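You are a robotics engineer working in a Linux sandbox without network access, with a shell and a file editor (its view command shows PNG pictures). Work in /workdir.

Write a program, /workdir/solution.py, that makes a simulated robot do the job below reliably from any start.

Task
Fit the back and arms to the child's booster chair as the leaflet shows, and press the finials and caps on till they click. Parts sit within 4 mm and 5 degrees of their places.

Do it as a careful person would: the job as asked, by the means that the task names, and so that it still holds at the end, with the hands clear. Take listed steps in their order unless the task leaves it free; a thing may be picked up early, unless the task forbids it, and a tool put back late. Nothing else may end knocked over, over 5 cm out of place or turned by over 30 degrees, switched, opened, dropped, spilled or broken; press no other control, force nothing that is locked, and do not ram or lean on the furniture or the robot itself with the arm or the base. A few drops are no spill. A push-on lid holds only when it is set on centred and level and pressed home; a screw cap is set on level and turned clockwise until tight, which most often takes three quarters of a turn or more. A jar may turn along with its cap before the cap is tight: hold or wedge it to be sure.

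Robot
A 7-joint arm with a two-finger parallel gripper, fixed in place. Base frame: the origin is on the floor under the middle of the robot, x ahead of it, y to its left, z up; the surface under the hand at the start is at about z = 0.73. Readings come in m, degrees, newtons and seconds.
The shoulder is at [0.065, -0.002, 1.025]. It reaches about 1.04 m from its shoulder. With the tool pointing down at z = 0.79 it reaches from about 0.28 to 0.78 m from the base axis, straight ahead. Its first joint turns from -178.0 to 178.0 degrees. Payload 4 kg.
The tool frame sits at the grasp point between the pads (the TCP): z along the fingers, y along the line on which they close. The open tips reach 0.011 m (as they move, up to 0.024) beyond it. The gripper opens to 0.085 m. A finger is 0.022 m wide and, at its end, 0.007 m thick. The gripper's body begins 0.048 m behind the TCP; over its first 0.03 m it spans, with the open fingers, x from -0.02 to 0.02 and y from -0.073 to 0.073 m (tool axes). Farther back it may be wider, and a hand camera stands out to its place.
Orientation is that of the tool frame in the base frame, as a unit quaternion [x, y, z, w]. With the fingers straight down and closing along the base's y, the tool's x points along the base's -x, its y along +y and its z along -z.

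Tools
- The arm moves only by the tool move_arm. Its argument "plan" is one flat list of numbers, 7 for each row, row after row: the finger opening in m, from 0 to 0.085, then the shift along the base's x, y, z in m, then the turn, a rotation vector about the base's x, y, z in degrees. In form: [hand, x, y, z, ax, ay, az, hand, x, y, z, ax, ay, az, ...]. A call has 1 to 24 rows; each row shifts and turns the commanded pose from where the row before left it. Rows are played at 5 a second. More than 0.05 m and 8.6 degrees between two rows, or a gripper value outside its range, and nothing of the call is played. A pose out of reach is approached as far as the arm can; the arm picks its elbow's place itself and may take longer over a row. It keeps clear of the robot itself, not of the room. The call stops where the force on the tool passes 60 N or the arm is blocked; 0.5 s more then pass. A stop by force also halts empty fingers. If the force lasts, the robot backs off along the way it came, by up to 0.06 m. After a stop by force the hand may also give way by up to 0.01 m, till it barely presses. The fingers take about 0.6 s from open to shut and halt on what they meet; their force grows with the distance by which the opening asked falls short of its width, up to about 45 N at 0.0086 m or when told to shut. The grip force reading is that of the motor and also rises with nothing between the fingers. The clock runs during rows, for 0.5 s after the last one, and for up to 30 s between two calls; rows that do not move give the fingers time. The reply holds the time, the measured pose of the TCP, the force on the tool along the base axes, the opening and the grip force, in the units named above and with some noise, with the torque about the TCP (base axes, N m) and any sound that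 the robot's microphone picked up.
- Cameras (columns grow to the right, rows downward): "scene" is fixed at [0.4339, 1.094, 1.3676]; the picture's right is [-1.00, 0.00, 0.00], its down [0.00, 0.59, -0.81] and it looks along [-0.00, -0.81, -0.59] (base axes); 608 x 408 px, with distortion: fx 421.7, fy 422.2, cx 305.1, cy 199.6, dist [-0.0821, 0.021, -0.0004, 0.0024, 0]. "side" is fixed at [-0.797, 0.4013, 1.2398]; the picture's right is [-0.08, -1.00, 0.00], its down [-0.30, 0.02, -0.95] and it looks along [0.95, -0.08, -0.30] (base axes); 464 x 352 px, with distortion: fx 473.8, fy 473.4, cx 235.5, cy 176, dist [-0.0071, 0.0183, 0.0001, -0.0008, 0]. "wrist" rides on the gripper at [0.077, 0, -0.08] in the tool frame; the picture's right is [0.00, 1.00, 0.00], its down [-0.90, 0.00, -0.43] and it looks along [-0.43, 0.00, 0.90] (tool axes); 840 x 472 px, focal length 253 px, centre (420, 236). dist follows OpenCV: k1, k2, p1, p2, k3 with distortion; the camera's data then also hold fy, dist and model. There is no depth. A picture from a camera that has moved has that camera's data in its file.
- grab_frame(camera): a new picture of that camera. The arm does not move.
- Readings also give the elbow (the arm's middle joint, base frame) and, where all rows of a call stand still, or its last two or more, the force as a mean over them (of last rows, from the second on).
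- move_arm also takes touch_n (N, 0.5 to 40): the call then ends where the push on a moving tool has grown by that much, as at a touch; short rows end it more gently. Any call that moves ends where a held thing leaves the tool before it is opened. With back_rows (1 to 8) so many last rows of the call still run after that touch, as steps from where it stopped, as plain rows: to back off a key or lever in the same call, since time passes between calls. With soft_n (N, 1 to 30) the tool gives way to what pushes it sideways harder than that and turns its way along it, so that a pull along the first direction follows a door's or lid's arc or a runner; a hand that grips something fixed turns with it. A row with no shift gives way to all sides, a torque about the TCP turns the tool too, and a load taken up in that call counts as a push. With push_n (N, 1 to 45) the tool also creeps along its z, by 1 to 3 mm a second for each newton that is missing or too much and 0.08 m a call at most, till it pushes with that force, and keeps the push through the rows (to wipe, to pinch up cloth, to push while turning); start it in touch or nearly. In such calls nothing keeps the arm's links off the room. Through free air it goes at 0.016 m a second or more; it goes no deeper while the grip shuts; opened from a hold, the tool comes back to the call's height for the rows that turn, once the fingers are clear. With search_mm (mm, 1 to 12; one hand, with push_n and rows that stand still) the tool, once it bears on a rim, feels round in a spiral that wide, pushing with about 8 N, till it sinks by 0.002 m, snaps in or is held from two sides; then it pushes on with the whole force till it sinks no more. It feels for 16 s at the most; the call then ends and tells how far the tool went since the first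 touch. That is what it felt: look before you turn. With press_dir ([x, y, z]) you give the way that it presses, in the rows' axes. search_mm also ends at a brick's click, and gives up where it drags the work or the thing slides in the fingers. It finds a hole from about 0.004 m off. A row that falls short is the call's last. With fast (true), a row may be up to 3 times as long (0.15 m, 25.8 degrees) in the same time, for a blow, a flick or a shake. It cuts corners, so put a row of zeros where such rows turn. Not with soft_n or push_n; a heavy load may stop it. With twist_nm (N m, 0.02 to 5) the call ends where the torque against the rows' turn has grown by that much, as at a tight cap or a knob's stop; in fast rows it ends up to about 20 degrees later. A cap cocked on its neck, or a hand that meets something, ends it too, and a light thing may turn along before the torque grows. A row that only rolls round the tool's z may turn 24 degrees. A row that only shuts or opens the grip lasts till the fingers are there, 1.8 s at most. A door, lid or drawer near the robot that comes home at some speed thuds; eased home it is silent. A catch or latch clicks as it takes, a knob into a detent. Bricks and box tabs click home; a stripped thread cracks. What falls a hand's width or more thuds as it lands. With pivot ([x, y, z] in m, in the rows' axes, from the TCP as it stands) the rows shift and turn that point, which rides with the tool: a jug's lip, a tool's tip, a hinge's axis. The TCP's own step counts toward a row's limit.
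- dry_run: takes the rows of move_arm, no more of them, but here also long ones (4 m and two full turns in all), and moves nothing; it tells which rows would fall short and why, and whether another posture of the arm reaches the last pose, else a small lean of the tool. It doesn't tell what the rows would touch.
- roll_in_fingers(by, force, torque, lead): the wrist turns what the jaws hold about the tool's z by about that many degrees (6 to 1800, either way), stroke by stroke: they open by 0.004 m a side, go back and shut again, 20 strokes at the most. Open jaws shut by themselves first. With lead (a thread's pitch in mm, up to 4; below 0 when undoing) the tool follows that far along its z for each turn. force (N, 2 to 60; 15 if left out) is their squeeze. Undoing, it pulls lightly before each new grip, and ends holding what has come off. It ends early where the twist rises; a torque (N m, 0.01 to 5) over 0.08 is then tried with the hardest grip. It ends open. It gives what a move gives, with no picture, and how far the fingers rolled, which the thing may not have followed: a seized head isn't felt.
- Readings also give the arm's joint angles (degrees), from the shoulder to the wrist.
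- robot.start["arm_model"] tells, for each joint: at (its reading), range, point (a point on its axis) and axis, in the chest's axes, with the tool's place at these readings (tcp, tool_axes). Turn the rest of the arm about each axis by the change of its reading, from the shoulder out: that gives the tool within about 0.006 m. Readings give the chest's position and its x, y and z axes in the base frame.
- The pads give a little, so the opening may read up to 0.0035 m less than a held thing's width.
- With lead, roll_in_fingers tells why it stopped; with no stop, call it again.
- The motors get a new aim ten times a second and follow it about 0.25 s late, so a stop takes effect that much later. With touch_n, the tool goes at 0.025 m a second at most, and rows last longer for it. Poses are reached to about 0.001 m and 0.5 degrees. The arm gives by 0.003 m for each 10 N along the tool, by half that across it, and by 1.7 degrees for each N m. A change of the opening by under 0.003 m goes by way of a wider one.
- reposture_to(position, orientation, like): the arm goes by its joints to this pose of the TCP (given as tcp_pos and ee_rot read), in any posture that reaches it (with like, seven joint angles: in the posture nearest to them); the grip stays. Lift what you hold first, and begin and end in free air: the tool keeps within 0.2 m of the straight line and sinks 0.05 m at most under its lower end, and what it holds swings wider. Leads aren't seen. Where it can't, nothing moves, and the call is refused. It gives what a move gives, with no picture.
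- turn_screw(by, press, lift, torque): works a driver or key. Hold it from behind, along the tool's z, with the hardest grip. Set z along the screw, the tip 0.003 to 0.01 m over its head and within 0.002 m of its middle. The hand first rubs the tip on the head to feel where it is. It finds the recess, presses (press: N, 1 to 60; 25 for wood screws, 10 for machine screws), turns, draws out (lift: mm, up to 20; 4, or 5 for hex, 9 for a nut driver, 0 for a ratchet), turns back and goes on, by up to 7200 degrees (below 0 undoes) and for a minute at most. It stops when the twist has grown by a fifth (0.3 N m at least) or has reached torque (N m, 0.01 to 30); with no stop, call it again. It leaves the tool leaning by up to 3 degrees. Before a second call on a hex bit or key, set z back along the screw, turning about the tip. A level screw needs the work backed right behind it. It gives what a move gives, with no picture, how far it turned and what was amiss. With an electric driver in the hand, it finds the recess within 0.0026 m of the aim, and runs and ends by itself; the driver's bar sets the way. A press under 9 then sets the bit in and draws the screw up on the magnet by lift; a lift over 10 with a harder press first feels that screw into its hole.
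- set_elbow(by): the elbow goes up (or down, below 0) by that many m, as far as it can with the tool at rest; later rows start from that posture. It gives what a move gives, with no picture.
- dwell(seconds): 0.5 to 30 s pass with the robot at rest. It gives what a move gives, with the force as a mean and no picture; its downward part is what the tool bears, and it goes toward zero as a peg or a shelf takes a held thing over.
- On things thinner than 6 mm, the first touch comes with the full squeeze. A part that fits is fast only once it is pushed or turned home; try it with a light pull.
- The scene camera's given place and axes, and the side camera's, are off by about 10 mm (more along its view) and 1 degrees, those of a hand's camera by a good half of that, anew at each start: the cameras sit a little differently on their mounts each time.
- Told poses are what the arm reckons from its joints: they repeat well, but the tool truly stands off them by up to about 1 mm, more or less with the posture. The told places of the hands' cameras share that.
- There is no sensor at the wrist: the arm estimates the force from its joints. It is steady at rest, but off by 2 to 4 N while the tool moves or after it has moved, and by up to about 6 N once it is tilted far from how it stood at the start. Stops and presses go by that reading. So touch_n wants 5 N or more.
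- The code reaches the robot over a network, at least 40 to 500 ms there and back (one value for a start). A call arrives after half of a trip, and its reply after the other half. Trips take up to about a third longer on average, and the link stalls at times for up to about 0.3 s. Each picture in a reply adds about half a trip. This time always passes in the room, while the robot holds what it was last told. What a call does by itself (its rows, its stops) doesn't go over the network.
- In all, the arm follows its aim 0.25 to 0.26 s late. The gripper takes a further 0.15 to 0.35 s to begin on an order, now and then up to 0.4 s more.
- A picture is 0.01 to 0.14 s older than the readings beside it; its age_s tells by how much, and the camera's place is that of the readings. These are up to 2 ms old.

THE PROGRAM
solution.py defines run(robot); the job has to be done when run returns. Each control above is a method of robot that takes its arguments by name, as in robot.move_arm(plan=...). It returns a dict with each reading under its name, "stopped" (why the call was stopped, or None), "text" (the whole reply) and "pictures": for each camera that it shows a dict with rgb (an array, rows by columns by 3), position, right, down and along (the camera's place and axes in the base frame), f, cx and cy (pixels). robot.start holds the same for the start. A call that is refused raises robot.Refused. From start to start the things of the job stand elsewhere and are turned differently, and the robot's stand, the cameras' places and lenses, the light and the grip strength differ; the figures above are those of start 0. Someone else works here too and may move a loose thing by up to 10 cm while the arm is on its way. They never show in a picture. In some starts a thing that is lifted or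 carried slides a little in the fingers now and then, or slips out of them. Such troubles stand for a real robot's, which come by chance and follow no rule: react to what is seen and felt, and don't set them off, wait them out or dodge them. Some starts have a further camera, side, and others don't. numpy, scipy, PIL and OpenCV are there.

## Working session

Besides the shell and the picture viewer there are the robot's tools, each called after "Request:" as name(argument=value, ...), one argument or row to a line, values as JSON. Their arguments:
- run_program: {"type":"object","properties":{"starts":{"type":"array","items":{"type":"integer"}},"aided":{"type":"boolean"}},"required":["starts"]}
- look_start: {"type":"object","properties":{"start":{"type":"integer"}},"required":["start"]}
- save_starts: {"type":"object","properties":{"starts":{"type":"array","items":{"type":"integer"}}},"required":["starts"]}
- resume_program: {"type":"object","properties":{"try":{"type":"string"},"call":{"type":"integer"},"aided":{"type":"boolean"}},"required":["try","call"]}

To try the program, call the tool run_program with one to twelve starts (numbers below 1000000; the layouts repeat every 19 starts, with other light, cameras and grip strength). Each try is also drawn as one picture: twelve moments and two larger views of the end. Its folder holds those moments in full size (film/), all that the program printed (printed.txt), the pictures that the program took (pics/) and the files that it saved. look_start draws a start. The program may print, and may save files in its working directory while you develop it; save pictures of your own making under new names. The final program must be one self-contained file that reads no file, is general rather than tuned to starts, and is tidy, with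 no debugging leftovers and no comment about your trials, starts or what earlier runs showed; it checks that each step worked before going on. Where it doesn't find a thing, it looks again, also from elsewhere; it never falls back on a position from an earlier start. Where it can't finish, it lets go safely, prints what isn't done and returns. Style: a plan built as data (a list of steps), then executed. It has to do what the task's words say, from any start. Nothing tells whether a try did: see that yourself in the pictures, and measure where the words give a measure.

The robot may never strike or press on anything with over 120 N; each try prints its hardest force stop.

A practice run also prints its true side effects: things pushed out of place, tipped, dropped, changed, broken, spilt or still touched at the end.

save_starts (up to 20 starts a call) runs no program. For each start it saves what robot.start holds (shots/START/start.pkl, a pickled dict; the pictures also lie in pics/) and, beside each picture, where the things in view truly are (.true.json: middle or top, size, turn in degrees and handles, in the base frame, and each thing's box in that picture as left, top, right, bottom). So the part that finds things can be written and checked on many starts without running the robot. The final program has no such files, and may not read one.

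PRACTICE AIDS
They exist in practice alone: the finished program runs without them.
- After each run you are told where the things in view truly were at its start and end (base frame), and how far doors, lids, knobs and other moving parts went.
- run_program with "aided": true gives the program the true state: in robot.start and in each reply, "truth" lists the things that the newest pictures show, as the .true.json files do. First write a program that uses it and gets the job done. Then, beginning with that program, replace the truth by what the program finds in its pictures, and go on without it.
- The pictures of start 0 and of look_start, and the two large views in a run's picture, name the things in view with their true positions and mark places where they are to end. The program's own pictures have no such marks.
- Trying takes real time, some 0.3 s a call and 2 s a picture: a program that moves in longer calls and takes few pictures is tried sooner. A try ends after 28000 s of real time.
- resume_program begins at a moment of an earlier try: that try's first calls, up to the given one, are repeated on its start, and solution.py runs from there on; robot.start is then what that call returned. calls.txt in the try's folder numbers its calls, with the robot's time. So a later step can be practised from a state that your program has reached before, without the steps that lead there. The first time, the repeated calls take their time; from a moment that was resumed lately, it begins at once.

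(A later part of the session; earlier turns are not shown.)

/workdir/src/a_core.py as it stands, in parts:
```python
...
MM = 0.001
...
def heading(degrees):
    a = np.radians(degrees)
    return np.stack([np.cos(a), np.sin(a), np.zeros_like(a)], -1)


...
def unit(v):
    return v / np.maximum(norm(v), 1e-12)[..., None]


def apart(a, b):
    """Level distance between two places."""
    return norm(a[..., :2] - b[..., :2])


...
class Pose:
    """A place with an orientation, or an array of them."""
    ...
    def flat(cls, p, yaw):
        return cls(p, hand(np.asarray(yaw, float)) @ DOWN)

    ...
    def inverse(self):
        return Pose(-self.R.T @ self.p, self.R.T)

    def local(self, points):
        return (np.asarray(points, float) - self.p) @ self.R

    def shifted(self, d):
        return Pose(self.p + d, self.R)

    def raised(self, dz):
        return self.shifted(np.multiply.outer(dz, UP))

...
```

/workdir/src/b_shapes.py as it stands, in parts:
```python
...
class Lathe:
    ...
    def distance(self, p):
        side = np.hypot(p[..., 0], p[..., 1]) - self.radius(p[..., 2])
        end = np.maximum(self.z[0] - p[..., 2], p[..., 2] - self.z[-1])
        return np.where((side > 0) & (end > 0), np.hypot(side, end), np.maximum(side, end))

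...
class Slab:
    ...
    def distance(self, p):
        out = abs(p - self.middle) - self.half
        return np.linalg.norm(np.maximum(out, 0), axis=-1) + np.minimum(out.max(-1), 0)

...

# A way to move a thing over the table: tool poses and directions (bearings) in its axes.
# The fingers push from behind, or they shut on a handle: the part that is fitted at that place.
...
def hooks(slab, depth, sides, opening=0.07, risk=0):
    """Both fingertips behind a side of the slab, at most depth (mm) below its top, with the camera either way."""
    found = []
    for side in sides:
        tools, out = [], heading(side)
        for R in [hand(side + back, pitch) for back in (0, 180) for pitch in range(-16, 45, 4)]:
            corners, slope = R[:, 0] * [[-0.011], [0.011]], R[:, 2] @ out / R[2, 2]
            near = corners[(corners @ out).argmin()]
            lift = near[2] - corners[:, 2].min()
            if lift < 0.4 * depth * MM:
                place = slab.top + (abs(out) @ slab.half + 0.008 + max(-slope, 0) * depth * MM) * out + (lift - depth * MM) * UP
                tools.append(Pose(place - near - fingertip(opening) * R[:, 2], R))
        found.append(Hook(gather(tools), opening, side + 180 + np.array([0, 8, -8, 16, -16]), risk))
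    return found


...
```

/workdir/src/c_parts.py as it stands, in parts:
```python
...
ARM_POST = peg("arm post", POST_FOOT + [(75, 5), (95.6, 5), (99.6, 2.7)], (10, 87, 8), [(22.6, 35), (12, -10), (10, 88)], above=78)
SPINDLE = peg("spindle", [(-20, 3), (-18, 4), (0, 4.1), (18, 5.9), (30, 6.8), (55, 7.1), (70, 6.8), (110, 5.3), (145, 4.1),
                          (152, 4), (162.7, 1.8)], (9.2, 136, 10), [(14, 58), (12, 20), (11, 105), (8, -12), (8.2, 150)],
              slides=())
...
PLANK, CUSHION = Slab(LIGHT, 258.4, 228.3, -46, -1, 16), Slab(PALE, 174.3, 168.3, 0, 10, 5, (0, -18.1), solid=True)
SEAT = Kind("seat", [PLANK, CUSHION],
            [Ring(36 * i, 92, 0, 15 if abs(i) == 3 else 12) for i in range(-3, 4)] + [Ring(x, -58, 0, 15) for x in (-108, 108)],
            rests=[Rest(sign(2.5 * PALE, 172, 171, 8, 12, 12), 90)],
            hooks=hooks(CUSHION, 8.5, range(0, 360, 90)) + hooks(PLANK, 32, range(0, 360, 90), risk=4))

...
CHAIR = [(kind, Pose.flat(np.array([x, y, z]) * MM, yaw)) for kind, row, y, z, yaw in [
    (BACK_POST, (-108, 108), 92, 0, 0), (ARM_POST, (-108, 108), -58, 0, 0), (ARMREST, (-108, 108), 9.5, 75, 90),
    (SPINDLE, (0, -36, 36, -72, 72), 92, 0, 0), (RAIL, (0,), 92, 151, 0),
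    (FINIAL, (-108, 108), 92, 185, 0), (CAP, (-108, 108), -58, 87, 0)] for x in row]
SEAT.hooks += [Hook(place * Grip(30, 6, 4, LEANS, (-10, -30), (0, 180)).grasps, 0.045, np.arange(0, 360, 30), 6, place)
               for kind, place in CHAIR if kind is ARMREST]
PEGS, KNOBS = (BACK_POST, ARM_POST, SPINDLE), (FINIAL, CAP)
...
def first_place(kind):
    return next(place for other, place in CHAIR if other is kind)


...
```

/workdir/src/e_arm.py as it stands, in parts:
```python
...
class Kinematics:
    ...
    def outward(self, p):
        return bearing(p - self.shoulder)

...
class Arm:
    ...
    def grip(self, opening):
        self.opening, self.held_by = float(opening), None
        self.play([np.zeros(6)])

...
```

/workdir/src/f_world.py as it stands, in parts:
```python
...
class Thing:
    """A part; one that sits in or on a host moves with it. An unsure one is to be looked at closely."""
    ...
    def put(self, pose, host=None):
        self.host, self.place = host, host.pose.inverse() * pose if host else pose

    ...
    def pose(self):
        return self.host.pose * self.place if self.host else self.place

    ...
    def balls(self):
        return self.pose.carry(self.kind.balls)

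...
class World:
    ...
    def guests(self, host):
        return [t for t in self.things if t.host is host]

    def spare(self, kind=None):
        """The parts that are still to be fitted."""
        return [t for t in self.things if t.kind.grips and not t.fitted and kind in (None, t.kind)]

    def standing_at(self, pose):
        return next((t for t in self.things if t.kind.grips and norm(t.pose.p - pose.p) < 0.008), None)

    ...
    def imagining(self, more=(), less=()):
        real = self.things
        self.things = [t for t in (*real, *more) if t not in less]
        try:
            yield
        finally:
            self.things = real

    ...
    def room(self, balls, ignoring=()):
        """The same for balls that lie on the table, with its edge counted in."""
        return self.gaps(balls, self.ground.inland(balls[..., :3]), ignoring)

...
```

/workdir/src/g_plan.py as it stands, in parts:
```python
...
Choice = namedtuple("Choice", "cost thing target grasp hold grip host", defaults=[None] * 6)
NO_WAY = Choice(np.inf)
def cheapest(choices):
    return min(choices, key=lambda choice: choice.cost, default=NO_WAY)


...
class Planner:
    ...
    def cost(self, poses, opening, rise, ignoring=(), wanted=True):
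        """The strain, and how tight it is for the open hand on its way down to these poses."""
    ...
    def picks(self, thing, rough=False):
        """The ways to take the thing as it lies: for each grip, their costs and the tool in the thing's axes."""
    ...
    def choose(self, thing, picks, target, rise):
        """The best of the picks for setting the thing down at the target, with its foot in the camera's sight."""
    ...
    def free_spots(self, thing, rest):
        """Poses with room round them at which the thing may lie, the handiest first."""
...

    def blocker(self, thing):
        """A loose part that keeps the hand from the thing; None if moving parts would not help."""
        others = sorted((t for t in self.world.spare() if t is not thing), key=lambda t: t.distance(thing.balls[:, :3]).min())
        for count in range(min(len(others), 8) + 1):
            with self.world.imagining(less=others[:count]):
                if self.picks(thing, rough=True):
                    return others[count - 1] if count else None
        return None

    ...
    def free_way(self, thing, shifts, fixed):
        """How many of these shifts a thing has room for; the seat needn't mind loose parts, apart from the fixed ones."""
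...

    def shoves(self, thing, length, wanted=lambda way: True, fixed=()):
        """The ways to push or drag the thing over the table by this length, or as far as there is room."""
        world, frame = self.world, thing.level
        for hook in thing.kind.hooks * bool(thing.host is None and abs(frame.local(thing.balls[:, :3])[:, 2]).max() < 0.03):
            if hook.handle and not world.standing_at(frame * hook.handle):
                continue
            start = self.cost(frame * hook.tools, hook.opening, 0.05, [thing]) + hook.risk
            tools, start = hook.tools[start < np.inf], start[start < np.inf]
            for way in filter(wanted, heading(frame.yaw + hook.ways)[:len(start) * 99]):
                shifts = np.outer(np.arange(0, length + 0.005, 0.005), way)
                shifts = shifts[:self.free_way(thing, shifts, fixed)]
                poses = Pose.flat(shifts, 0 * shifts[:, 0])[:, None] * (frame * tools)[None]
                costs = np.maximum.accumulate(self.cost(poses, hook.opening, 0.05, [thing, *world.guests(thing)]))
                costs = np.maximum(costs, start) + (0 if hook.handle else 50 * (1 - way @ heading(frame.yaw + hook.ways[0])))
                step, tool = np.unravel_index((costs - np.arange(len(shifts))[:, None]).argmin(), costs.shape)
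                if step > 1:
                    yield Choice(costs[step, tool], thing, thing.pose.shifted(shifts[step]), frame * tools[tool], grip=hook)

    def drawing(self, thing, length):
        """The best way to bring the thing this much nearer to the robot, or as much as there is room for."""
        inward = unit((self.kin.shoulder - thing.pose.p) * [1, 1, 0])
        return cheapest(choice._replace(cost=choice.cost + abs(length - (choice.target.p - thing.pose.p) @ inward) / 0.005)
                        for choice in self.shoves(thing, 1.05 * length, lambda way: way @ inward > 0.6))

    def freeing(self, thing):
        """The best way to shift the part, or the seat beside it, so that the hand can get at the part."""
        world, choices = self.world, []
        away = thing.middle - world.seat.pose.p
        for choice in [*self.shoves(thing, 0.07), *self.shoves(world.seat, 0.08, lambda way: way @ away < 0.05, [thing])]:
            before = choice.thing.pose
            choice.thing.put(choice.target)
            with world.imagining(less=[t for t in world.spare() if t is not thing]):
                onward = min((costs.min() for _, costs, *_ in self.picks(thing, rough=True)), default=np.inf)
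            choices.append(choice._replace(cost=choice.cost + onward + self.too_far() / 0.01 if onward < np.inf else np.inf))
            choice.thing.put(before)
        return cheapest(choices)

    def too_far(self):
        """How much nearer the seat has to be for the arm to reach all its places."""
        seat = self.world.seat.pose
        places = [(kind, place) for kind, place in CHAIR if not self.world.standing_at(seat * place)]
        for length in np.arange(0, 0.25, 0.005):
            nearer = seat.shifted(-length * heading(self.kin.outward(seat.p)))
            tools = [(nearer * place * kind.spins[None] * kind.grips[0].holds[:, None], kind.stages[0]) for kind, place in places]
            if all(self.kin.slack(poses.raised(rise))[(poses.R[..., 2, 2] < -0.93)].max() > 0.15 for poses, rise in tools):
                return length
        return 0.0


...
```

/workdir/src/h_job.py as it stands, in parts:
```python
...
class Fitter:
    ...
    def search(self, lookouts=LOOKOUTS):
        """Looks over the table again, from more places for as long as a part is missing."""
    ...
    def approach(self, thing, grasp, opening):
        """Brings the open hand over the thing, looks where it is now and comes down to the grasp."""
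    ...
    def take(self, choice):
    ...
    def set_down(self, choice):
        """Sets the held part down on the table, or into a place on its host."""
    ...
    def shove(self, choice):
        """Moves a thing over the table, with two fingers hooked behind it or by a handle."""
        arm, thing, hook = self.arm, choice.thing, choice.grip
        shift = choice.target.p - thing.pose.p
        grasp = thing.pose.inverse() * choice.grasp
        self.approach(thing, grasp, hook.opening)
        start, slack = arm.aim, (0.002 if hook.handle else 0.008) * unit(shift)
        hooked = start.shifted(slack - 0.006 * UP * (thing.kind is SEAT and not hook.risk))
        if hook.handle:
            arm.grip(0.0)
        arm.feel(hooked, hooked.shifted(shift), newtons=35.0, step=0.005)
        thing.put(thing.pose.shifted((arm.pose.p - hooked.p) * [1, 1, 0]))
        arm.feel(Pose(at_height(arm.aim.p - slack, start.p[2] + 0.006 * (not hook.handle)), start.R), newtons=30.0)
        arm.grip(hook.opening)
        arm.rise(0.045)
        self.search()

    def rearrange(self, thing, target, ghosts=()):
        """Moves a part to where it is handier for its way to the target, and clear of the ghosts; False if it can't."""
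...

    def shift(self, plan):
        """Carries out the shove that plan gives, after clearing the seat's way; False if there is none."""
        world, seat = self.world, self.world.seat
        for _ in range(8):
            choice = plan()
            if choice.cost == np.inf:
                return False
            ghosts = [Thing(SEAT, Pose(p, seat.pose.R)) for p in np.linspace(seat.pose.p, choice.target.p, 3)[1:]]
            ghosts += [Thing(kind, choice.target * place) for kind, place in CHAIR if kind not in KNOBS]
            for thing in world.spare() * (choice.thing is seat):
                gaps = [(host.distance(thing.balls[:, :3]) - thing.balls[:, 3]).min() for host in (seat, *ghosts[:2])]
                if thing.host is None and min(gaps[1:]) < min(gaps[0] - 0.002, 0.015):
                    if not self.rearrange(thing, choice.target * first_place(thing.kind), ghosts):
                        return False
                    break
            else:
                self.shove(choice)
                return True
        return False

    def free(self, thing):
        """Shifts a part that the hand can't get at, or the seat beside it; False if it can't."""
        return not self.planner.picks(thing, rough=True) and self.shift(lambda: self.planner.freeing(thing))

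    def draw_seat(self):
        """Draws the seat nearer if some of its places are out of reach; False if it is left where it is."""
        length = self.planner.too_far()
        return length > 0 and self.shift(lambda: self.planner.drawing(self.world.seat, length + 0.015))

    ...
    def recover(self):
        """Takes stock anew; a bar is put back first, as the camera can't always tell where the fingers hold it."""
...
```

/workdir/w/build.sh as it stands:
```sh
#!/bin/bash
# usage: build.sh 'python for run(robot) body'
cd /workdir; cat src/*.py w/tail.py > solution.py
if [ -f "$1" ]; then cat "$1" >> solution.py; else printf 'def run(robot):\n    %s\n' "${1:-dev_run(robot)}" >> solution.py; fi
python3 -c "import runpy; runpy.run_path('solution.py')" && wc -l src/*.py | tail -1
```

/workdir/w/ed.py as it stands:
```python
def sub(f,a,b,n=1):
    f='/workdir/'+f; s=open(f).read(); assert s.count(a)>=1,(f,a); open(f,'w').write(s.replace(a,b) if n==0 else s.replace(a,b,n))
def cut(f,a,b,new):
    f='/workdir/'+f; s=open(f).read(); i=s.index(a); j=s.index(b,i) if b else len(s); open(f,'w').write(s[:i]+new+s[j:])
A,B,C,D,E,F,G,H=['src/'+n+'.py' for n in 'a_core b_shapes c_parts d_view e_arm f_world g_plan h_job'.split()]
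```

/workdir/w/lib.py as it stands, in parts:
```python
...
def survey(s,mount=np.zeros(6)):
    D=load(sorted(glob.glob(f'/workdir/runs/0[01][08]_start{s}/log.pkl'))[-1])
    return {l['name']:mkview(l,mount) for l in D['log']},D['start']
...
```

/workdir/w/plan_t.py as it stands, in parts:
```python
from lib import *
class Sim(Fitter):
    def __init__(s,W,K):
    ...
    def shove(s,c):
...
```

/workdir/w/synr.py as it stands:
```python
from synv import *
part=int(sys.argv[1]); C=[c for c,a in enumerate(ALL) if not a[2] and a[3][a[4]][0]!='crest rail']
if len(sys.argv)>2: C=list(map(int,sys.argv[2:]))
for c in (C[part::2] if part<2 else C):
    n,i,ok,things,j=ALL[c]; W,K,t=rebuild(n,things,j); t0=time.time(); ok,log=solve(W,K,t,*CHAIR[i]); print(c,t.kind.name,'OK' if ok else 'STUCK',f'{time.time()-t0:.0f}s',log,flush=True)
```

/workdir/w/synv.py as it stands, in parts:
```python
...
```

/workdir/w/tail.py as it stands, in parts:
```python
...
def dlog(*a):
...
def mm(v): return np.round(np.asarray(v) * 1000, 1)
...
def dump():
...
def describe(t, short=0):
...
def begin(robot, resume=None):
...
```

```bash
cd /workdir/w; cat > e.py <<'E'
from ed import *
cut(B,'# A way to move a thing over the table: tool','    """Both fingertips','''# A way to move a thing over the table: tool poses and directions (bearings) in its axes. The fingers push from
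# behind, going lower by sink as they do, or they shut on a handle: the part that is fitted at that place.
Hook = namedtuple("Hook", "tools opening ways risk sink handle", defaults=[0, 0, None])


def hooks(slab, depth, sides, opening=0.07, risk=0, sink=0):
''')
sub(B,"np.array([0, 8, -8, 16, -16]), risk))","np.array([0, 8, -8, 16, -16]), risk, sink * MM))")
sub(C,"hooks(CUSHION, 8.5, range(0, 360, 90))","hooks(CUSHION, 8.5, range(0, 360, 90), sink=6)")
sub(C,"0.045, np.arange(0, 360, 30), 6, place)","0.045, np.arange(0, 360, 30), 6, handle=place)")
cut(G,'    def blocker(self','        others = sorted(','''    def access(self, thing):
        """The cost of taking the part if no other loose part were there."""
        with self.world.imagining(less=[t for t in self.world.spare() if t is not thing]):
            return min((costs.min() for _, costs, *_ in self.picks(thing, rough=True)), default=np.inf)

    def blocker(self, thing):
        """A loose part that keeps the hand from the thing; None if moving parts would not help."""
''')
cut(G,'    def shoves(self','    def drawing(','''    def shoves(self, thing, length, wanted=lambda way: True, fixed=()):
        """The ways to push or drag a thing that lies flat on the table by this length, or as far as there is room."""
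        world, frame = self.world, thing.level
        if thing.host or abs(frame.local(thing.balls[:, :3])[:, 2]).max() > 0.03:
            return
        for hook in thing.kind.hooks:
            start = self.cost(frame * hook.tools, hook.opening, 0.05, [thing]) + hook.risk
            if start.min() == np.inf or (hook.handle and not world.standing_at(frame * hook.handle)):
                continue
            tools, start, ways = frame * hook.tools[start < np.inf], start[start < np.inf], heading(frame.yaw + hook.ways)
            for way in filter(wanted, ways):
                shifts = np.outer(np.arange(0, length + 0.005, 0.005), way)
                shifts = shifts[:self.free_way(thing, shifts, fixed)]
                poses = Pose.flat(shifts, 0 * shifts[:, 0])[:, None] * tools[None]
                costs = np.maximum.accumulate(self.cost(poses, hook.opening, 0.05, [thing, *world.guests(thing)]))
                costs = np.maximum(costs, start) + (0 if hook.handle else 50 * (1 - way @ ways[0]))
                step, tool = np.unravel_index((costs - np.arange(len(shifts))[:, None]).argmin(), costs.shape)
                if step > 1:
                    grasp = thing.pose.inverse() * tools[tool]
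                    yield Choice(costs[step, tool], thing, thing.pose.shifted(shifts[step]), grasp, grip=hook)

''')
cut(G,'            with world.imagining(less=[t for t in world.spare() if t is not thing]):\n                onward','            choice.thing.put(before)','''            choices.append(choice._replace(cost=choice.cost + self.access(thing) + self.too_far() / 0.01))
''')
cut(H,'        grasp = thing.pose.inverse() * choice.grasp\n        self.approach','        if hook.handle:','''        self.approach(thing, choice.grasp, hook.opening)
        start, slack = arm.aim, (0.002 if hook.handle else 0.008) * unit(shift)
        hooked = start.shifted(slack).raised(-hook.sink)
''')
cut(H,'    def shift(self, plan)','    def draw_seat(self)','''    def shift(self, plan):
        """Carries out the shove that plan gives, after clearing the seat's way; False if there is none."""
        for _ in range(8):
            choice = plan()
            if choice.cost == np.inf:
                return False
            thing = self.planner.in_way(choice.target) if choice.thing.kind is SEAT else None
            if thing is None:
                self.shove(choice)
                return True
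            ghosts = self.planner.trail(choice.target)
            ghosts += [Thing(kind, choice.target * place) for kind, place in CHAIR if kind not in KNOBS]
            if not self.rearrange(thing, choice.target * first_place(thing.kind), ghosts):
                return False
        return False

    def free(self, thing):
        """Shifts a part that the hand can't get at, or the seat beside it; False if it can't."""
        planner, seat = self.planner, self.world.seat
        if planner.access(thing) < np.inf:
            return False
        behind_seat = apart(thing.middle, self.kin.shoulder) > apart(seat.pose.p, self.kin.shoulder) + 0.1
        return self.shift(lambda: planner.freeing(thing)) or (behind_seat and self.shift(lambda: planner.drawing(seat, 0.06)))

''')
sub(G,'    def too_far(self)','''    def trail(self, target):
        """The seat halfway to this pose and at it."""
        return [Thing(SEAT, Pose(p, target.R)) for p in np.linspace(self.world.seat.pose.p, target.p, 3)[1:]]

    def in_way(self, target):
        """A loose part that the seat would run into on its way to this pose, or None."""
        seats = [self.world.seat, *self.trail(target)]
        for thing in self.world.spare():
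            now, *later = ((seat.distance(thing.balls[:, :3]) - thing.balls[:, 3]).min() for seat in seats)
            if thing.host is None and min(later) < min(now - 0.002, 0.015):
                return thing
        return None

    def too_far(self)''')
E
python3 e.py; (python3 plan_t.py 0 1 2 3 4 5 6 7 8 > a.txt 2>&1 &  python3 plan_t.py 9 10 11 12 13 14 15 16 17 18 > b.txt 2>&1; wait); cat a.txt b.txt
```

```text
0 4s park cap; shove seat 30@-178 r0 c1; crest  12 [26 10 22]
1 6s armres 27 [40  0  0]; park arm; armres 26 [86 20  0]; crest  2 [25 10  0]
2 3s crest  3 [ 31 -10   0]
3 6s park fin; park fin; shove seat 50@-179 r0 c1; crest  3 [40 10  0]
4 5s armres 13 [-82 -10   0]; park arm; crest  2 [19 10  0]
5 7s park fin; park fin; park cap; shove seat 165@180 r0 c3; crest  2 [ 5 10  0]
6 7s park fin; park cap; park cap; shove seat 120@164 r0 c2; crest  11 [23 10 22]
7 8s armres 18 [-12  30   0]; park arm; park fin; park fin; shove seat 110@162 r0 c2; crest  7 [16 10 14]
8 3s crest  2 [10 10  0]
9 3s crest  8 [24 10 14]
10 5s park fin; park arm; crest  10 [ 26 -10  14]
11 7s crest  4 [-76  20   0]; finial 9 [-63 -10   0]; park fin
12 7s park cap; shove seat 65@-170 r0 c1; shove armrest 70@-162 r0 c8; crest  2 [18 10  0]
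13 11s park fin; park cap; shove seat 125@-176 r0 c2; crest  11 [36  0 14]; park cre; crest  2 [31 10  0]
14 3s shove armrest 35@167 r0 c14; armres 14 [76 10  0]; crest  7 [29  0 14]
15 5s park fin; park fin; shove seat 130@159 r0 c1; crest  6 [25 10 14]
16 6s park fin; shove seat 25@-176 r0 c1; shove armrest 60@170 r0 c9; park arm; crest  3 [33 10  0]
17 6s park fin; park cap; shove seat 100@-178 r0 c1; armres 10 [-38  10   0]; crest  6 [26  0 14]
18 5s shove seat 30@169 r0 c1; armres 9 [63 30  0]; park arm; crest  7 [16 10 14]
```

```bash
cd /workdir/w; (python3 synr.py 0 > a.txt 2>&1 &  python3 synr.py 1 > b.txt 2>&1; wait); cat a.txt b.txt | grep -c OK; cat a.txt b.txt | grep STUCK | cut -c1-150; cd ..; grep -n "state 4[0-9]" runs/035_start173/dev.txt; w/build.sh 'dev_run(robot,resume=("035_start173",43),last=9)'
```

```text
28
31 cap STUCK 1s []
47 spindle STUCK 7s []
94 cap STUCK 3s ['shove seat 65@151 r6 c7', 'shove seat 30@-153 r6 c13']
111 spindle STUCK 5s []
210 spindle STUCK 11s ['park fin', 'park fin', 'park cap', 'shove seat 65@170 r6 c7', 'shove seat 65@168 r6 c7']
164 arm post STUCK 6s []
172 spindle STUCK 7s []
176 spindle STUCK 7s []
282 finial STUCK 2s ['shove seat 80@108 r6 c9']
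289 back post STUCK 3s []
302 spindle STUCK 11s ['park cap', 'shove seat 65@-151 r6 c7', 'shove seat 65@152 r6 c7', 'shove seat 10@178 r6 c17']
314 finial STUCK 5s ['park cap', 'shove seat 65@-151 r6 c7', 'shove seat 65@152 r6 c7', 'shove seat 10@178 r6 c17']
338 spindle STUCK 6s []
241:[114 209.1] == recover (state 40)
244:[116 212.3] == search (state 41)
257:[127 229.3] == look_closely (state 42) armrest
271:[138 249.4] == fit (state 43) armrest 
272:[138 249.4] == rearrange (state 44) armrest 
273:[138 249.4] == rearrange (state 45) finial  
274:[138 249.4] == take (state 46) cost -0.6 finial 0 None
282:[145 269.2] == set_down (state 47) cost -0.6 finial 0 None
285:[147 273.5] == let_go (state 48)  None
288:[149 276.0] == rearrange (state 49) cap  
  2104 total
```

Request:
resume_program(
  try="035_start173",
  call=138,
  aided=true,
)

```text
start 173: the program ran to its end; ended at 355 s after 60 calls; force stops 0; side effects: none; picture: runs/038_start173/film.png
truly, at the start (base frame, m): booster chair seat middle [0.34, 0.482, 0.759], turned -45.0 degrees; chair back post middle [0.574, 0.41, 0.844], turned -44.0 degrees; chair back post middle [0.54, 0.443, 0.844], turned -44.0 degrees; chair arm post middle [0.435, 0.266, 0.795], turned -44.0 degrees; chair arm post middle [0.401, 0.3, 0.795], turned -44.0 degrees; chair spindle middle [0.539, 0.374, 0.826], turned -44.0 degrees; chair spindle middle [0.505, 0.407, 0.826], turned -44.0 degrees; chair spindle middle [0.505, 0.338, 0.826], turned -44.0 degrees; chair spindle middle [0.47, 0.371, 0.826], turned -44.0 degrees; chair spindle middle [0.47, 0.302, 0.826], turned -44.0 degrees; chair armrest middle [0.325, 0.713, 0.736], turned -52.0 degrees; chair armrest middle [0.255,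 0.757, 0.736], turned -47.0 degrees; red crest rail middle [0.596, 0.294, 0.747], turned 59.0 degrees; red chair finial middle [0.192, 0.58, 0.741], turned 86.0 degrees; red chair finial middle [0.277, 0.279, 0.741], turned -107.0 degrees; dark armrest cap middle [0.434, 0.638, 0.738], turned -125.0 degrees
truly, at the end (base frame, m): booster chair seat middle [0.34, 0.482, 0.759], turned -45.0 degrees; chair back post middle [0.482, 0.47, 0.864], turned -33.0 degrees; chair back post middle [0.329, 0.623, 0.864], turned -15.0 degrees; chair arm post middle [0.376, 0.364, 0.815], turned -31.0 degrees; chair arm post middle [0.223, 0.517, 0.815], turned -22.0 degrees; chair spindle middle [0.54, 0.374, 0.826], turned -44.0 degrees; chair spindle middle [0.505, 0.407, 0.826], turned -44.0 degrees; chair spindle middle [0.505, 0.337, 0.826], turned -44.0 degrees; chair spindle middle [0.47, 0.371, 0.826], turned -44.0 degrees; chair spindle middle [0.405, 0.547, 0.846], turned -15.0 degrees; chair armrest middle [0.271, 0.565, 0.857], turned -45.0 degrees; chair armrest middle [0.424, 0.412, 0.857], turned -45.0 degrees; red crest rail middle [0.596, 0.294, 0.747], turned 59.0 degrees; red chair finial middle [0.192, 0.58, 0.741], turned 86.0 degrees; red chair finial middle [0.277, 0.279, 0.741], turned -107.0 degrees; dark armrest cap middle [0.434, 0.638, 0.738], turned -125.0 degrees
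finished 354.2
```

```bash
cd /workdir; grep -E "==|!!" runs/038_start173/dev.txt | head -40; grep -A8 "== shove" runs/038_start173/dev.txt | cut -c1-220; cat w/synv.py | head -40
```

```text
[138   0.0] == fit (state 0) armrest 
[138   0.0] == rearrange (state 1) armrest 
[138   0.0] == shove (state 2) cost 3.4 armrest None None
[146 266.2] == search (state 3)
[156 281.8] == take (state 4) cost 1.0 armrest 0 None
[162 294.6] == set_down (state 5) cost 1.0 armrest 0 seat
[163 298.6] == lower (state 6) seat 
[178 321.7] == press (state 7) seat  0
[179 324.2] == let_go (state 8)  seat
[181 326.7] == verify (state 9) armrest
[182 326.7] == fit (state 10) spindle 
[182 326.7] == take (state 11) cost 0.2 spindle 0 None
[188 337.2] == set_down (state 12) cost 0.2 spindle 0 seat
[189 341.2] == lower (state 13) seat 
[194 348.2] == press (state 14) seat  0
[195 350.3] == let_go (state 15)  seat
[197 354.2] == verify (state 16) spindle
[138   0.0] == shove (state 2) cost 3.4 armrest None None
[139 251.8]   move 5  [0.8716 0.8238] [ 72 -29  40   0] F [-3.3, 0.6, 1.7] T [0.17, -0.49, -0.14] gap 12.0 elb 16
[140 251.8] PIC 0 wrist
[141 253.3]   move 1  [0.875  0.8207] [ 72 -29  40   0] F [-1.1, 0.5, -0.6] T [-0.01, -0.17, 0.12] gap 12.0 elb 16
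[142 256.7]   move 13 {'touch_n': 9.0} [0.8744 0.7571] [ 72 -29  40   0] F [-2.0, 0.2, 0.7] T [0.11, -0.3, 0.17] gap 12.0 elb 18
[143 262.4]   move 24 {'touch_n': 35.0} [0.7654 0.7574] [ 75 -33  40   0] F [-1.1, 0.6, 1.9] T [0.28, -0.18, 0.03] gap 12.0 elb 74
[144 263.8]   move 3 {'touch_n': 30.0} [0.7729 0.7632] [ 75 -32  40   0] F [-1.8, 1.2, 1.1] T [-0.14, -0.33, -0.15] gap 12.0 elb 70
[145 264.8]   move 1  [0.7728 0.7631] [ 75 -32  40   0] F [-2.0, 1.0, 1.2] T [-0.1, -0.26, -0.08] gap 12.0 elb 69
[146 266.2]   move 3  [0.7722 0.8082] [ 75 -32  40   0] F [-2.6, 1.3, 0.8] T [-0.03, -0.31, -0.13] gap 12.0 elb 63
from syn import *
def rebuild(n,things,j):
    W,K=world_of(n); W.things=[Thing(KINDS[a],Pose(p,R)) for a,p,R,h,f in things]
    for t,(a,p,R,h,f) in zip(W.things,things): t.fitted=f; t.host=None if h is None else W.things[h]
    W.seat,W.rack=W.all(SEAT)[0],W.all(RACK)[0]; return W,K,W.things[j]
ALL=[c for f in sorted(glob.glob('/workdir/w/s[0-9].pkl')) for c in load(f)]
if __name__=='__main__':
    ims=[]
    for c,(n,i,ok,things,j) in enumerate(ALL):
        if ok or things[j][0] not in sys.argv[1].split(','): continue
        W,K,t=rebuild(n,things,j); im=wmap(W,K,S=400,title=f'{c} {t.kind.name[:4]} {t.pose.lean:.0f}',extra=[t]); ims.append(im[:250,50:370]); cv2.putText(ims[-1],f'{c} {t.kind.name[:4]} {t.pose.lean:.0f}',(90,20),0,.55,(0,0,200),2)
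    while len(ims)%5: ims.append(0*ims[0])
    cv2.imwrite('a.png',np.vstack([np.hstack(ims[k:k+5]) for k in range(0,len(ims),5)]))
```

```bash
cd /workdir; cat > w/x.py <<'E'
def run(robot):
    job = begin(robot, ("035_start173", 43))
    try:
        W, P = job.world, job.planner
        out = job.kin.outward(W.seat.pose.p)
        for name, pick, ang in (('handle', lambda c: c.grip.handle, 180), ('handle', lambda c: c.grip.handle, 0), ('handle', lambda c: c.grip.handle, 90), ('cushion', lambda c: c.grip.sink, -90), ('plank', lambda c: c.grip.risk == 4, 0), ('plank', lambda c: c.grip.risk == 4, 90)):
            cs = [c for c in P.shoves(W.seat, 0.05, lambda way: way @ heading(out + ang) > 0.75) if pick(c)]
            c = cheapest(cs); dlog('TEST', name, ang, len(cs), c.cost)
            if c.cost < np.inf:
                before = W.seat.pose; want = c.target.p - before.p
                try: job.shove(c)
                except Trouble as e: dlog('!!', e); job.recover()
                dlog('RESULT want', mm(want), 'got', mm(W.seat.pose.p - before.p), W.seat.pose.yaw - before.yaw)
    except Exception: dlog(traceback.format_exc())
    finally: dump()
E
w/build.sh w/x.py
```

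```text
  2104 total
```

Request:
resume_program(
  try="035_start173",
  call=138,
  aided=true,
)

```text
start 173: the program ran to its end; ended at 416 s after 95 calls; force stops 0; side effects: none; picture: runs/039_start173/film.png
truly, at the start (base frame, m): booster chair seat middle [0.34, 0.482, 0.759], turned -45.0 degrees; chair back post middle [0.574, 0.41, 0.844], turned -44.0 degrees; chair back post middle [0.54, 0.443, 0.844], turned -44.0 degrees; chair arm post middle [0.435, 0.266, 0.795], turned -44.0 degrees; chair arm post middle [0.401, 0.3, 0.795], turned -44.0 degrees; chair spindle middle [0.539, 0.374, 0.826], turned -44.0 degrees; chair spindle middle [0.505, 0.407, 0.826], turned -44.0 degrees; chair spindle middle [0.505, 0.338, 0.826], turned -44.0 degrees; chair spindle middle [0.47, 0.371, 0.826], turned -44.0 degrees; chair spindle middle [0.47, 0.302, 0.826], turned -44.0 degrees; chair armrest middle [0.325, 0.713, 0.736], turned -52.0 degrees; chair armrest middle [0.255, 0.757, 0.736], turned -47.0 degrees; red crest rail middle [0.596, 0.294, 0.747], turned 59.0 degrees; red chair finial middle [0.192, 0.58, 0.741], turned 86.0 degrees; red chair finial middle [0.277, 0.279, 0.741], turned -107.0 degrees; dark armrest cap middle [0.434, 0.638, 0.738], turned -125.0 degrees
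truly, at the end (base frame, m): booster chair seat middle [0.314, 0.565, 0.759], turned -42.0 degrees; chair back post middle [0.456, 0.561, 0.864], turned -31.0 degrees; chair back post middle [0.297, 0.706, 0.864], turned -9.0 degrees; chair arm post middle [0.355, 0.45, 0.815], turned -31.0 degrees; chair arm post middle [0.196, 0.595, 0.815], turned -9.0 degrees; chair spindle middle [0.54, 0.374, 0.826], turned -44.0 degrees; chair spindle middle [0.505, 0.407, 0.826], turned -44.0 degrees; chair spindle middle [0.505, 0.337, 0.826], turned -44.0 degrees; chair spindle middle [0.47, 0.371, 0.826], turned -44.0 degrees; chair spindle middle [0.471, 0.301, 0.826], turned -44.0 degrees; chair armrest middle [0.241, 0.646, 0.857], turned -42.0 degrees; chair armrest middle [0.248, 0.759, 0.736], turned -47.0 degrees; red crest rail middle [0.596, 0.294, 0.747], turned 59.0 degrees; red chair finial middle [0.166, 0.605, 0.741], turned 92.0 degrees; red chair finial middle [0.277, 0.279, 0.741], turned -107.0 degrees; dark armrest cap middle [0.434, 0.638, 0.738], turned -125.0 degrees
```

```bash
cd /workdir; grep -vE "PIC|  fit " runs/039_start173/dev.txt | grep -E "TEST|RESULT|!!|touch|Trace|Error|move 1 " | cut -c1-220
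```

```text
[138   0.0] TEST handle 180 2 6.662863248231565
[141 254.7]   move 1  [0.5724 0.8959] [ 71 -26  10   0] F [-0.9, 0.9, 0.5] T [0.07, -0.23, 0.3] gap 44.8 elb -10
[142 256.4]   move 5 {'touch_n': 9.0} [0.5722 0.8746] [ 71 -26  10   0] F [-1.2, 0.9, 0.6] T [-0.04, -0.26, 0.18] gap 44.8 elb -9
[143 258.3]   move 1  [0.572  0.8743] [ 71 -26  10   0] F [-1.1, 0.2, 0.3] T [0.09, -0.25, 0.09] gap 30.0 elb -11
[144 261.5]   move 12 {'touch_n': 35.0} [0.5305 0.8768] [ 73 -27  11   0] F [2.3, 7.8, 0.4] T [0.29, -0.3, 0.92] gap 30.5 elb -10
[145 262.5]   move 1 {'touch_n': 30.0} [0.5314 0.8769] [ 73 -27  11   0] F [1.1, 5.5, 1.3] T [0.51, -0.32, 0.79] gap 30.5 elb -10
[146 264.7]   move 1  [0.5324 0.8773] [ 73 -27  11   0] F [-1.3, 0.3, 0.7] T [0.1, -0.41, 0.04] gap 45.1 elb -11
[157 281.6] RESULT want [-35.4 -35.4   0. ] got [-20.5 -17.4   0. ] 7.840854194897879
[157 281.6] TEST handle 0 3 6.639645463025599
[160 289.0]   move 1  [0.534  0.8962] [ 73 -20  10   0] F [-0.2, 1.3, 0.4] T [-0.14, -0.03, 0.02] gap 45.6 elb -26
[161 290.8]   move 5 {'touch_n': 9.0} [0.5337 0.8754] [ 72 -20  10   0] F [-1.2, 0.4, 1.0] T [0.08, -0.27, 0.23] gap 45.6 elb -26
[162 292.3]   move 1  [0.5337 0.8754] [ 73 -19  10   0] F [-1.6, -0.2, 1.1] T [0.13, -0.35, 0.2] gap 30.0 elb -26
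[163 294.3]   move 6 {'touch_n': 35.0} [0.5499 0.8768] [ 71 -18  10   0] F [-6.9, -0.9, 2.7] T [-0.2, -0.03, 0.0] gap 30.0 elb -28
[164 295.4]   move 1 {'touch_n': 30.0} [0.5495 0.8768] [ 71 -18  10   0] F [-6.2, 0.0, 3.3] T [-0.15, -0.09, -0.16] gap 30.0 elb -28
[165 297.6]   move 1  [0.5491 0.8765] [ 71 -18  10   0] F [1.0, 0.8, 1.0] T [-0.15, 0.09, 0.14] gap 44.8 elb -29
[176 313.3] RESULT want [23.   9.7  0. ] got [10.5  4.8  0. ] -2.435464805931204
[176 313.3] TEST handle 90 3 6.64461930598687
[179 319.9]   move 1  [0.5467 0.8963] [ 72 -21  10   0] F [0.1, 0.5, 0.9] T [-0.01, -0.2, 0.14] gap 44.8 elb -38
[180 321.6]   move 5 {'touch_n': 9.0} [0.5468 0.8748] [ 72 -21  10   0] F [0.1, 1.6, 0.0] T [-0.25, -0.01, 0.16] gap 44.8 elb -38
[181 323.5]   move 1  [0.5469 0.8753] [ 72 -21  10   0] F [0.5, 1.6, 0.3] T [-0.27, -0.09, 0.21] gap 30.0 elb -38
[182 326.5]   move 11 {'touch_n': 35.0} [0.5854 0.8761] [ 74 -25   9   1] F [2.7, -5.9, 5.2] T [0.01, -0.11, -0.41] gap 30.0 elb -35
[183 327.5]   move 1 {'touch_n': 30.0} [0.585  0.8759] [ 74 -25  10   0] F [1.7, -4.8, 5.3] T [-0.25, -0.16, -0.29] gap 30.0 elb -36
[184 329.9]   move 1  [0.5842 0.876 ] [ 74 -25  10   1] F [-0.6, 1.5, 0.7] T [-0.03, -0.31, 0.08] gap 44.8 elb -36
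[195 346.3] RESULT want [-17.4  46.9   0. ] got [-13.9  32.7   0. ] -2.439702249512443
[195 346.3] TEST cushion -90 0 inf
[195 346.3] TEST plank 0 5 4.02222019333297
[198 353.1]   move 1  [0.4349 0.8117] [ 67 -19   0   0] F [-0.8, 1.0, 0.9] T [-0.11, -0.16, 0.19] gap 70.0 elb -57
[199 356.1]   move 11 {'touch_n': 9.0} [0.4354 0.7584] [ 67 -19   0   0] F [-0.2, 2.4, 0.3] T [-0.31, -0.09, 0.19] gap 70.0 elb -53
[200 359.2]   move 12 {'touch_n': 35.0} [0.4853 0.7581] [ 65 -17   0   0] F [-6.1, -8.1, 5.2] T [0.18, -0.38, -0.04] gap 70.0 elb -56
[201 360.6]   move 3 {'touch_n': 30.0} [0.4823 0.7645] [ 65 -17   0   0] F [-1.4, 1.0, 0.0] T [-0.12, -0.25, 0.1] gap 70.0 elb -57
[202 361.6]   move 1  [0.4823 0.7643] [ 65 -17   0   0] F [-1.5, 1.0, 0.0] T [-0.08, -0.27, 0.09] gap 70.0 elb -57
[213 378.3] RESULT want [33.5 37.1  0. ] got [29.3 33.7  0. ] 0.25705346381345606
[213 378.3] TEST plank 90 5 10.455227766205294
[218 390.6]   move 1  [0.5886 0.8112] [ 47  91 -12   0] F [-1.8, 1.6, 0.3] T [-0.08, -0.38, 0.27] gap 70.3 elb -60
[219 393.6]   move 11 {'touch_n': 9.0} [0.5889 0.7608] [ 47  91 -12   0] F [-0.3, 0.8, -0.9] T [0.07, -0.33, 0.07] gap 70.3 elb -60
[220 396.8]   move 12 {'touch_n': 35.0} [0.5914 0.7625] [ 52  85 -12   0] F [5.4, -3.2, 3.4] T [0.43, -0.17, -0.12] gap 70.3 elb -58
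[221 398.2]   move 3 {'touch_n': 30.0} [0.5904 0.7676] [ 52  86 -12   0] F [-0.3, 0.3, 0.5] T [0.17, -0.12, -0.11] gap 70.3 elb -60
[222 399.2]   move 1  [0.5902 0.7671] [ 52  86 -12   0] F [-0.1, 0.5, -0.1] T [0.18, -0.26, -0.1] gap 70.3 elb -60
[233 415.7] RESULT want [-37.3  33.3   0. ] got [-31.2  29.8   0. ] -0.49550915151255737
```

```bash
cd /workdir; cat > w/x.py <<'E'
def run(robot):
    job = begin(robot, ("036_start187", 80))
    try:
        W, P = job.world, job.planner
        t = next(t for t in W.spare(SPINDLE) if t.host is None)
        for k in range(2):
            t = next(t for t in W.spare(SPINDLE) if t.host is None)
            cs = list(P.shoves(t, 0.07))
            c = cheapest(cs); dlog('TEST', describe(t), [(round(c.cost, 1), mm(c.target.p - t.pose.p)) for c in cs], P.access(t))
            if c.cost < np.inf:
                before = t.pose; want = c.target.p - before.p
                try: job.shove(c)
                except Trouble as e: dlog('!!', e); job.recover()
                t = next(t for t in W.spare(SPINDLE) if t.host is None)
                dlog('RESULT want', mm(want), 'got', mm(t.pose.p - before.p), describe(t), P.access(t))
    except Exception: dlog(traceback.format_exc())
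    finally: dump()
E
w/build.sh w/x.py
```

```text
  2104 total
```

Request:
resume_program(
  try="036_start187",
  call=335,
  aided=true,
)

```text
start 187: the program ran to its end; ended at 779 s after 0 calls; force stops 0; side effects: none; picture: runs/040_start187/film.png
truly, at the start (base frame, m): booster chair seat middle [0.506, 0.364, 0.759], turned -47.0 degrees; chair back post middle [0.725, 0.26, 0.844], turned -43.0 degrees; chair back post middle [0.69, 0.292, 0.844], turned -43.0 degrees; chair arm post middle [0.589, 0.113, 0.795], turned -43.0 degrees; chair arm post middle [0.553, 0.146, 0.795], turned -43.0 degrees; chair spindle middle [0.691, 0.223, 0.826], turned -43.0 degrees; chair spindle middle [0.655, 0.256, 0.826], turned -43.0 degrees; chair spindle middle [0.657, 0.186, 0.826], turned -43.0 degrees; chair spindle middle [0.621, 0.219, 0.826], turned -43.0 degrees; chair spindle middle [0.623, 0.15, 0.826], turned -43.0 degrees; chair armrest middle [0.528, 0.698, 0.736], turned -46.0 degrees; chair armrest middle [0.641, 0.537, 0.736], turned -148.0 degrees; red crest rail middle [0.711, 0.119, 0.747], turned -138.0 degrees; red chair finial middle [0.301, 0.508, 0.741], turned -84.0 degrees; red chair finial middle [0.363, 0.289, 0.741], turned -1.0 degrees; dark armrest cap middle [0.468, 0.153, 0.738], turned -90.0 degrees
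truly, at the end (base frame, m): booster chair seat middle [0.488, 0.347, 0.759], turned -47.0 degrees; chair back post middle [0.629, 0.33, 0.864], turned -32.0 degrees; chair back post middle [0.482, 0.489, 0.864], turned -16.0 degrees; chair arm post middle [0.518, 0.228, 0.815], turned -16.0 degrees; chair arm post middle [0.372, 0.387, 0.815], turned -36.0 degrees; chair spindle middle [0.691, 0.223, 0.826], turned -43.0 degrees; chair spindle middle [0.655, 0.256, 0.826], turned -43.0 degrees; chair spindle middle [0.649, 0.292, 0.737], turned -47.0 degrees; chair spindle middle [0.621, 0.219, 0.826], turned -43.0 degrees; chair spindle middle [0.622, 0.15, 0.826], turned -43.0 degrees; chair armrest middle [0.422, 0.434, 0.857], turned 133.0 degrees; chair armrest middle [0.569, 0.275, 0.857], turned -47.0 degrees; red crest rail middle [0.711, 0.119, 0.747], turned -138.0 degrees; red chair finial middle [0.288, 0.511, 0.741], turned -84.0 degrees; red chair finial middle [0.128, 0.5, 0.741], turned 31.0 degrees; dark armrest cap middle [0.468, 0.153, 0.738], turned -90.0 degrees
```

```bash
cd /workdir; grep -vE "PIC|  fit " runs/040_start187/dev.txt | grep -E "TEST|RESULT|!!|touch|Trace|Error|move 1 " | cut -c1-320
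```

```text
[335   0.0] TEST spindle [0.65  0.294 0.737] lean 93 None TRUE  [] 8.69412597909748
[335   0.0] TEST spindle [0.65  0.294 0.737] lean 93 None TRUE  [] 8.69412597909748
```

```bash
cd /workdir; cat > w/x.py <<'E'
def run(robot):
    job = begin(robot)
    try:
        W, P = job.world, job.planner
        job.survey()
        for kind in (ARM_POST, SPINDLE):
            c = NO_WAY
            for t in W.spare(kind):
                picks = P.picks(t, rough=True)
                for spot in islice(P.free_spots(t, kind.rests[0]), 40):
                    c = cheapest([c, P.choose(t, picks, spot, 0.03)])
            dlog('PARK', c.cost)
            if c.cost == np.inf: continue
            job.take(c); job.set_down(c); job.search()
            for k in range(2):
                t = next(t for t in W.spare(kind) if t.host is None)
                cs = list(P.shoves(t, 0.07))
                c = cheapest(cs); dlog('TEST', describe(t), [(round(c.cost, 1), mm(c.target.p - t.pose.p)) for c in cs], P.access(t))
                if c.cost < np.inf:
                    before = t.pose; want = c.target.p - before.p
                    try: job.shove(c)
                    except Trouble as e: dlog('!!', e); job.recover()
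                    t = next(t for t in W.spare(kind) if t.host is None)
                    dlog('RESULT want', mm(want), 'got', mm(t.pose.p - before.p), describe(t), P.access(t))
    except Exception: dlog(traceback.format_exc())
    finally: dump()
E
w/build.sh w/x.py
```

```text
  2104 total
```

Request:
run_program(
  starts=[160],
  aided=true,
)

```text
start 160: the program ran to its end; ended at 274 s after 118 calls; force stops 0; side effects: none; picture: runs/041_start160/film.png
truly, at the start (base frame, m): booster chair seat middle [0.374, 0.442, 0.759], turned -45.0 degrees; chair back post middle [0.623, 0.361, 0.844], turned -44.0 degrees; chair back post middle [0.589, 0.395, 0.844], turned -44.0 degrees; chair arm post middle [0.483, 0.218, 0.795], turned -44.0 degrees; chair arm post middle [0.449, 0.252, 0.795], turned -44.0 degrees; chair spindle middle [0.588, 0.326, 0.826], turned -44.0 degrees; chair spindle middle [0.554, 0.359, 0.826], turned -44.0 degrees; chair spindle middle [0.553, 0.29, 0.826], turned -44.0 degrees; chair spindle middle [0.519, 0.323, 0.826], turned -44.0 degrees; chair spindle middle [0.518, 0.254, 0.826], turned -44.0 degrees; chair armrest middle [0.537, 0.533, 0.736], turned -147.0 degrees; chair armrest middle [0.343, 0.746, 0.736], turned -47.0 degrees; red crest rail middle [0.611, 0.24, 0.747], turned 33.0 degrees; red chair finial middle [0.13, 0.545, 0.741], turned 91.0 degrees; red chair finial middle [0.177, 0.37, 0.741], turned 151.0 degrees; dark armrest cap middle [0.212, 0.537, 0.738], turned 18.0 degrees
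truly, at the end (base frame, m): booster chair seat middle [0.374, 0.442, 0.759], turned -45.0 degrees; chair back post middle [0.623, 0.361, 0.844], turned -44.0 degrees; chair back post middle [0.589, 0.395, 0.844], turned -44.0 degrees; chair arm post middle [0.262, 0.6, 0.741], turned 75.0 degrees; chair arm post middle [0.449, 0.252, 0.795], turned -44.0 degrees; chair spindle middle [0.588, 0.326, 0.826], turned -44.0 degrees; chair spindle middle [-0.058, 0.775, 0.737], turned -156.0 degrees; chair spindle middle [0.553, 0.29, 0.826], turned -44.0 degrees; chair spindle middle [0.519, 0.323, 0.826], turned -44.0 degrees; chair spindle middle [0.518, 0.254, 0.826], turned -44.0 degrees; chair armrest middle [0.537, 0.533, 0.736], turned -147.0 degrees; chair armrest middle [0.343, 0.746, 0.736], turned -47.0 degrees; red crest rail middle [0.611, 0.24, 0.747], turned 33.0 degrees; red chair finial middle [0.13, 0.545, 0.741], turned 91.0 degrees; red chair finial middle [0.177, 0.37, 0.741], turned 151.0 degrees; dark armrest cap middle [0.212, 0.537, 0.738], turned 18.0 degrees
```

```bash
cd /workdir; grep -vE "PIC|  fit " runs/041_start160/dev.txt | grep -E "PARK|TEST|RESULT|!!|35.0|Trace|Error" | cut -c1-420
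```

```text
[ 15  33.8] PARK 6.282605808463071
[ 28  73.4]   move 2  [0.6335 0.7856] [ 81 -95  45   0] F [1.2, -0.6, 0.8] T [0.18, 0.26, 0.06] gap 28.0 elb 107
[ 39  91.4] TEST arm post [0.218 0.611 0.742] lean 90 None TRUE e1 t90 [(np.float64(0.4), array([ 43.7, -10.8,   0. ])), (np.float64(0.9), array([49.7, -5.1,  0. ])), (np.float64(0.9), array([ 41.8, -16.8,   0. ])), (np.float64(2.4), array([60. ,  2.2,  0. ])), (np.float64(2.4), array([ 34.7, -19.9,   0. ])), (np.float64(0.5), array([-72.8,  18. ,   0. ])), (np.float64(1.0), array([-74.6,   7.7,   0. ])), (np.float64
[ 46 112.9]   move 11 {'touch_n': 35.0} [0.6324 0.7567] [78 88 -4  0] F [-0.1, -2.1, 1.2] T [0.31, -0.04, -0.01] gap 0.0 elb -64
[ 59 135.5] RESULT want [ 43.7 -10.8   0. ] got [ 43.8 -11.4   0. ] arm post [0.262 0.6   0.742] lean 90 None TRUE e1 t90 1.8811482323477655
[ 59 135.5] TEST arm post [0.262 0.6   0.742] lean 90 None TRUE e1 t90 [] 1.8811482323477655
[ 59 135.5] PARK 8.977431065732643
[ 82 194.9] TEST spindle [0.02  0.656 0.737] lean 90 None TRUE e2 t92 [(np.float64(0.1), array([-40.3,  63.3,   0. ])), (np.float64(0.6), array([-48.7,  57. ,   0. ])), (np.float64(0.6), array([-31.1,  68.3,   0. ])), (np.float64(2.0), array([-56.2,  49.7,   0. ])), (np.float64(2.0), array([-21.3,  71.9,   0. ])), (np.float64(0.3), array([ 40.3, -63.3,   0. ])), (np.float64(0.8), array([ 48.7, -57. ,   0. ])), (np.fl
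[ 87 213.9]   move 17 {'touch_n': 35.0} [0.6298 0.7563] [92 31  0  0] F [0.2, -1.9, -0.1] T [0.25, -0.04, 0.15] gap 0.0 elb -62
[100 234.0] RESULT want [-40.3  63.3   0. ] got [-39.7  60.5   0. ] spindle [-0.02   0.717  0.737] lean 90 None TRUE e2 t92 1.8313442907248496
[100 234.0] TEST spindle [-0.02   0.717  0.737] lean 90 None TRUE e2 t92 [(np.float64(0.1), array([-40.4,  63.2,   0. ])), (np.float64(0.5), array([-48.8,  56.9,   0. ])), (np.float64(0.6), array([-31.2,  68.2,   0. ])), (np.float64(2.0), array([-56.3,  49.6,   0. ])), (np.float64(2.0), array([-21.4,  71.9,   0. ])), (np.float64(1.1), array([ 40.4, -63.2,   0. ])), (np.float64(1.6), array([ 48.8, -56.9,   0. ])), (np
[105 252.6]   move 17 {'touch_n': 35.0} [0.6917 0.7567] [95 27  0  0] F [-0.9, -4.0, 0.4] T [0.7, -0.29, 0.03] gap 0.0 elb -52
[118 273.1] RESULT want [-40.4  63.2   0. ] got [-36.2  55.9   0. ] spindle [-0.056  0.773  0.737] lean 90 None TRUE e3 t92 1.5221644570235418
```

```bash
cd /workdir; w/build.sh 'dev_run(robot)'
```

```text
  2104 total
```

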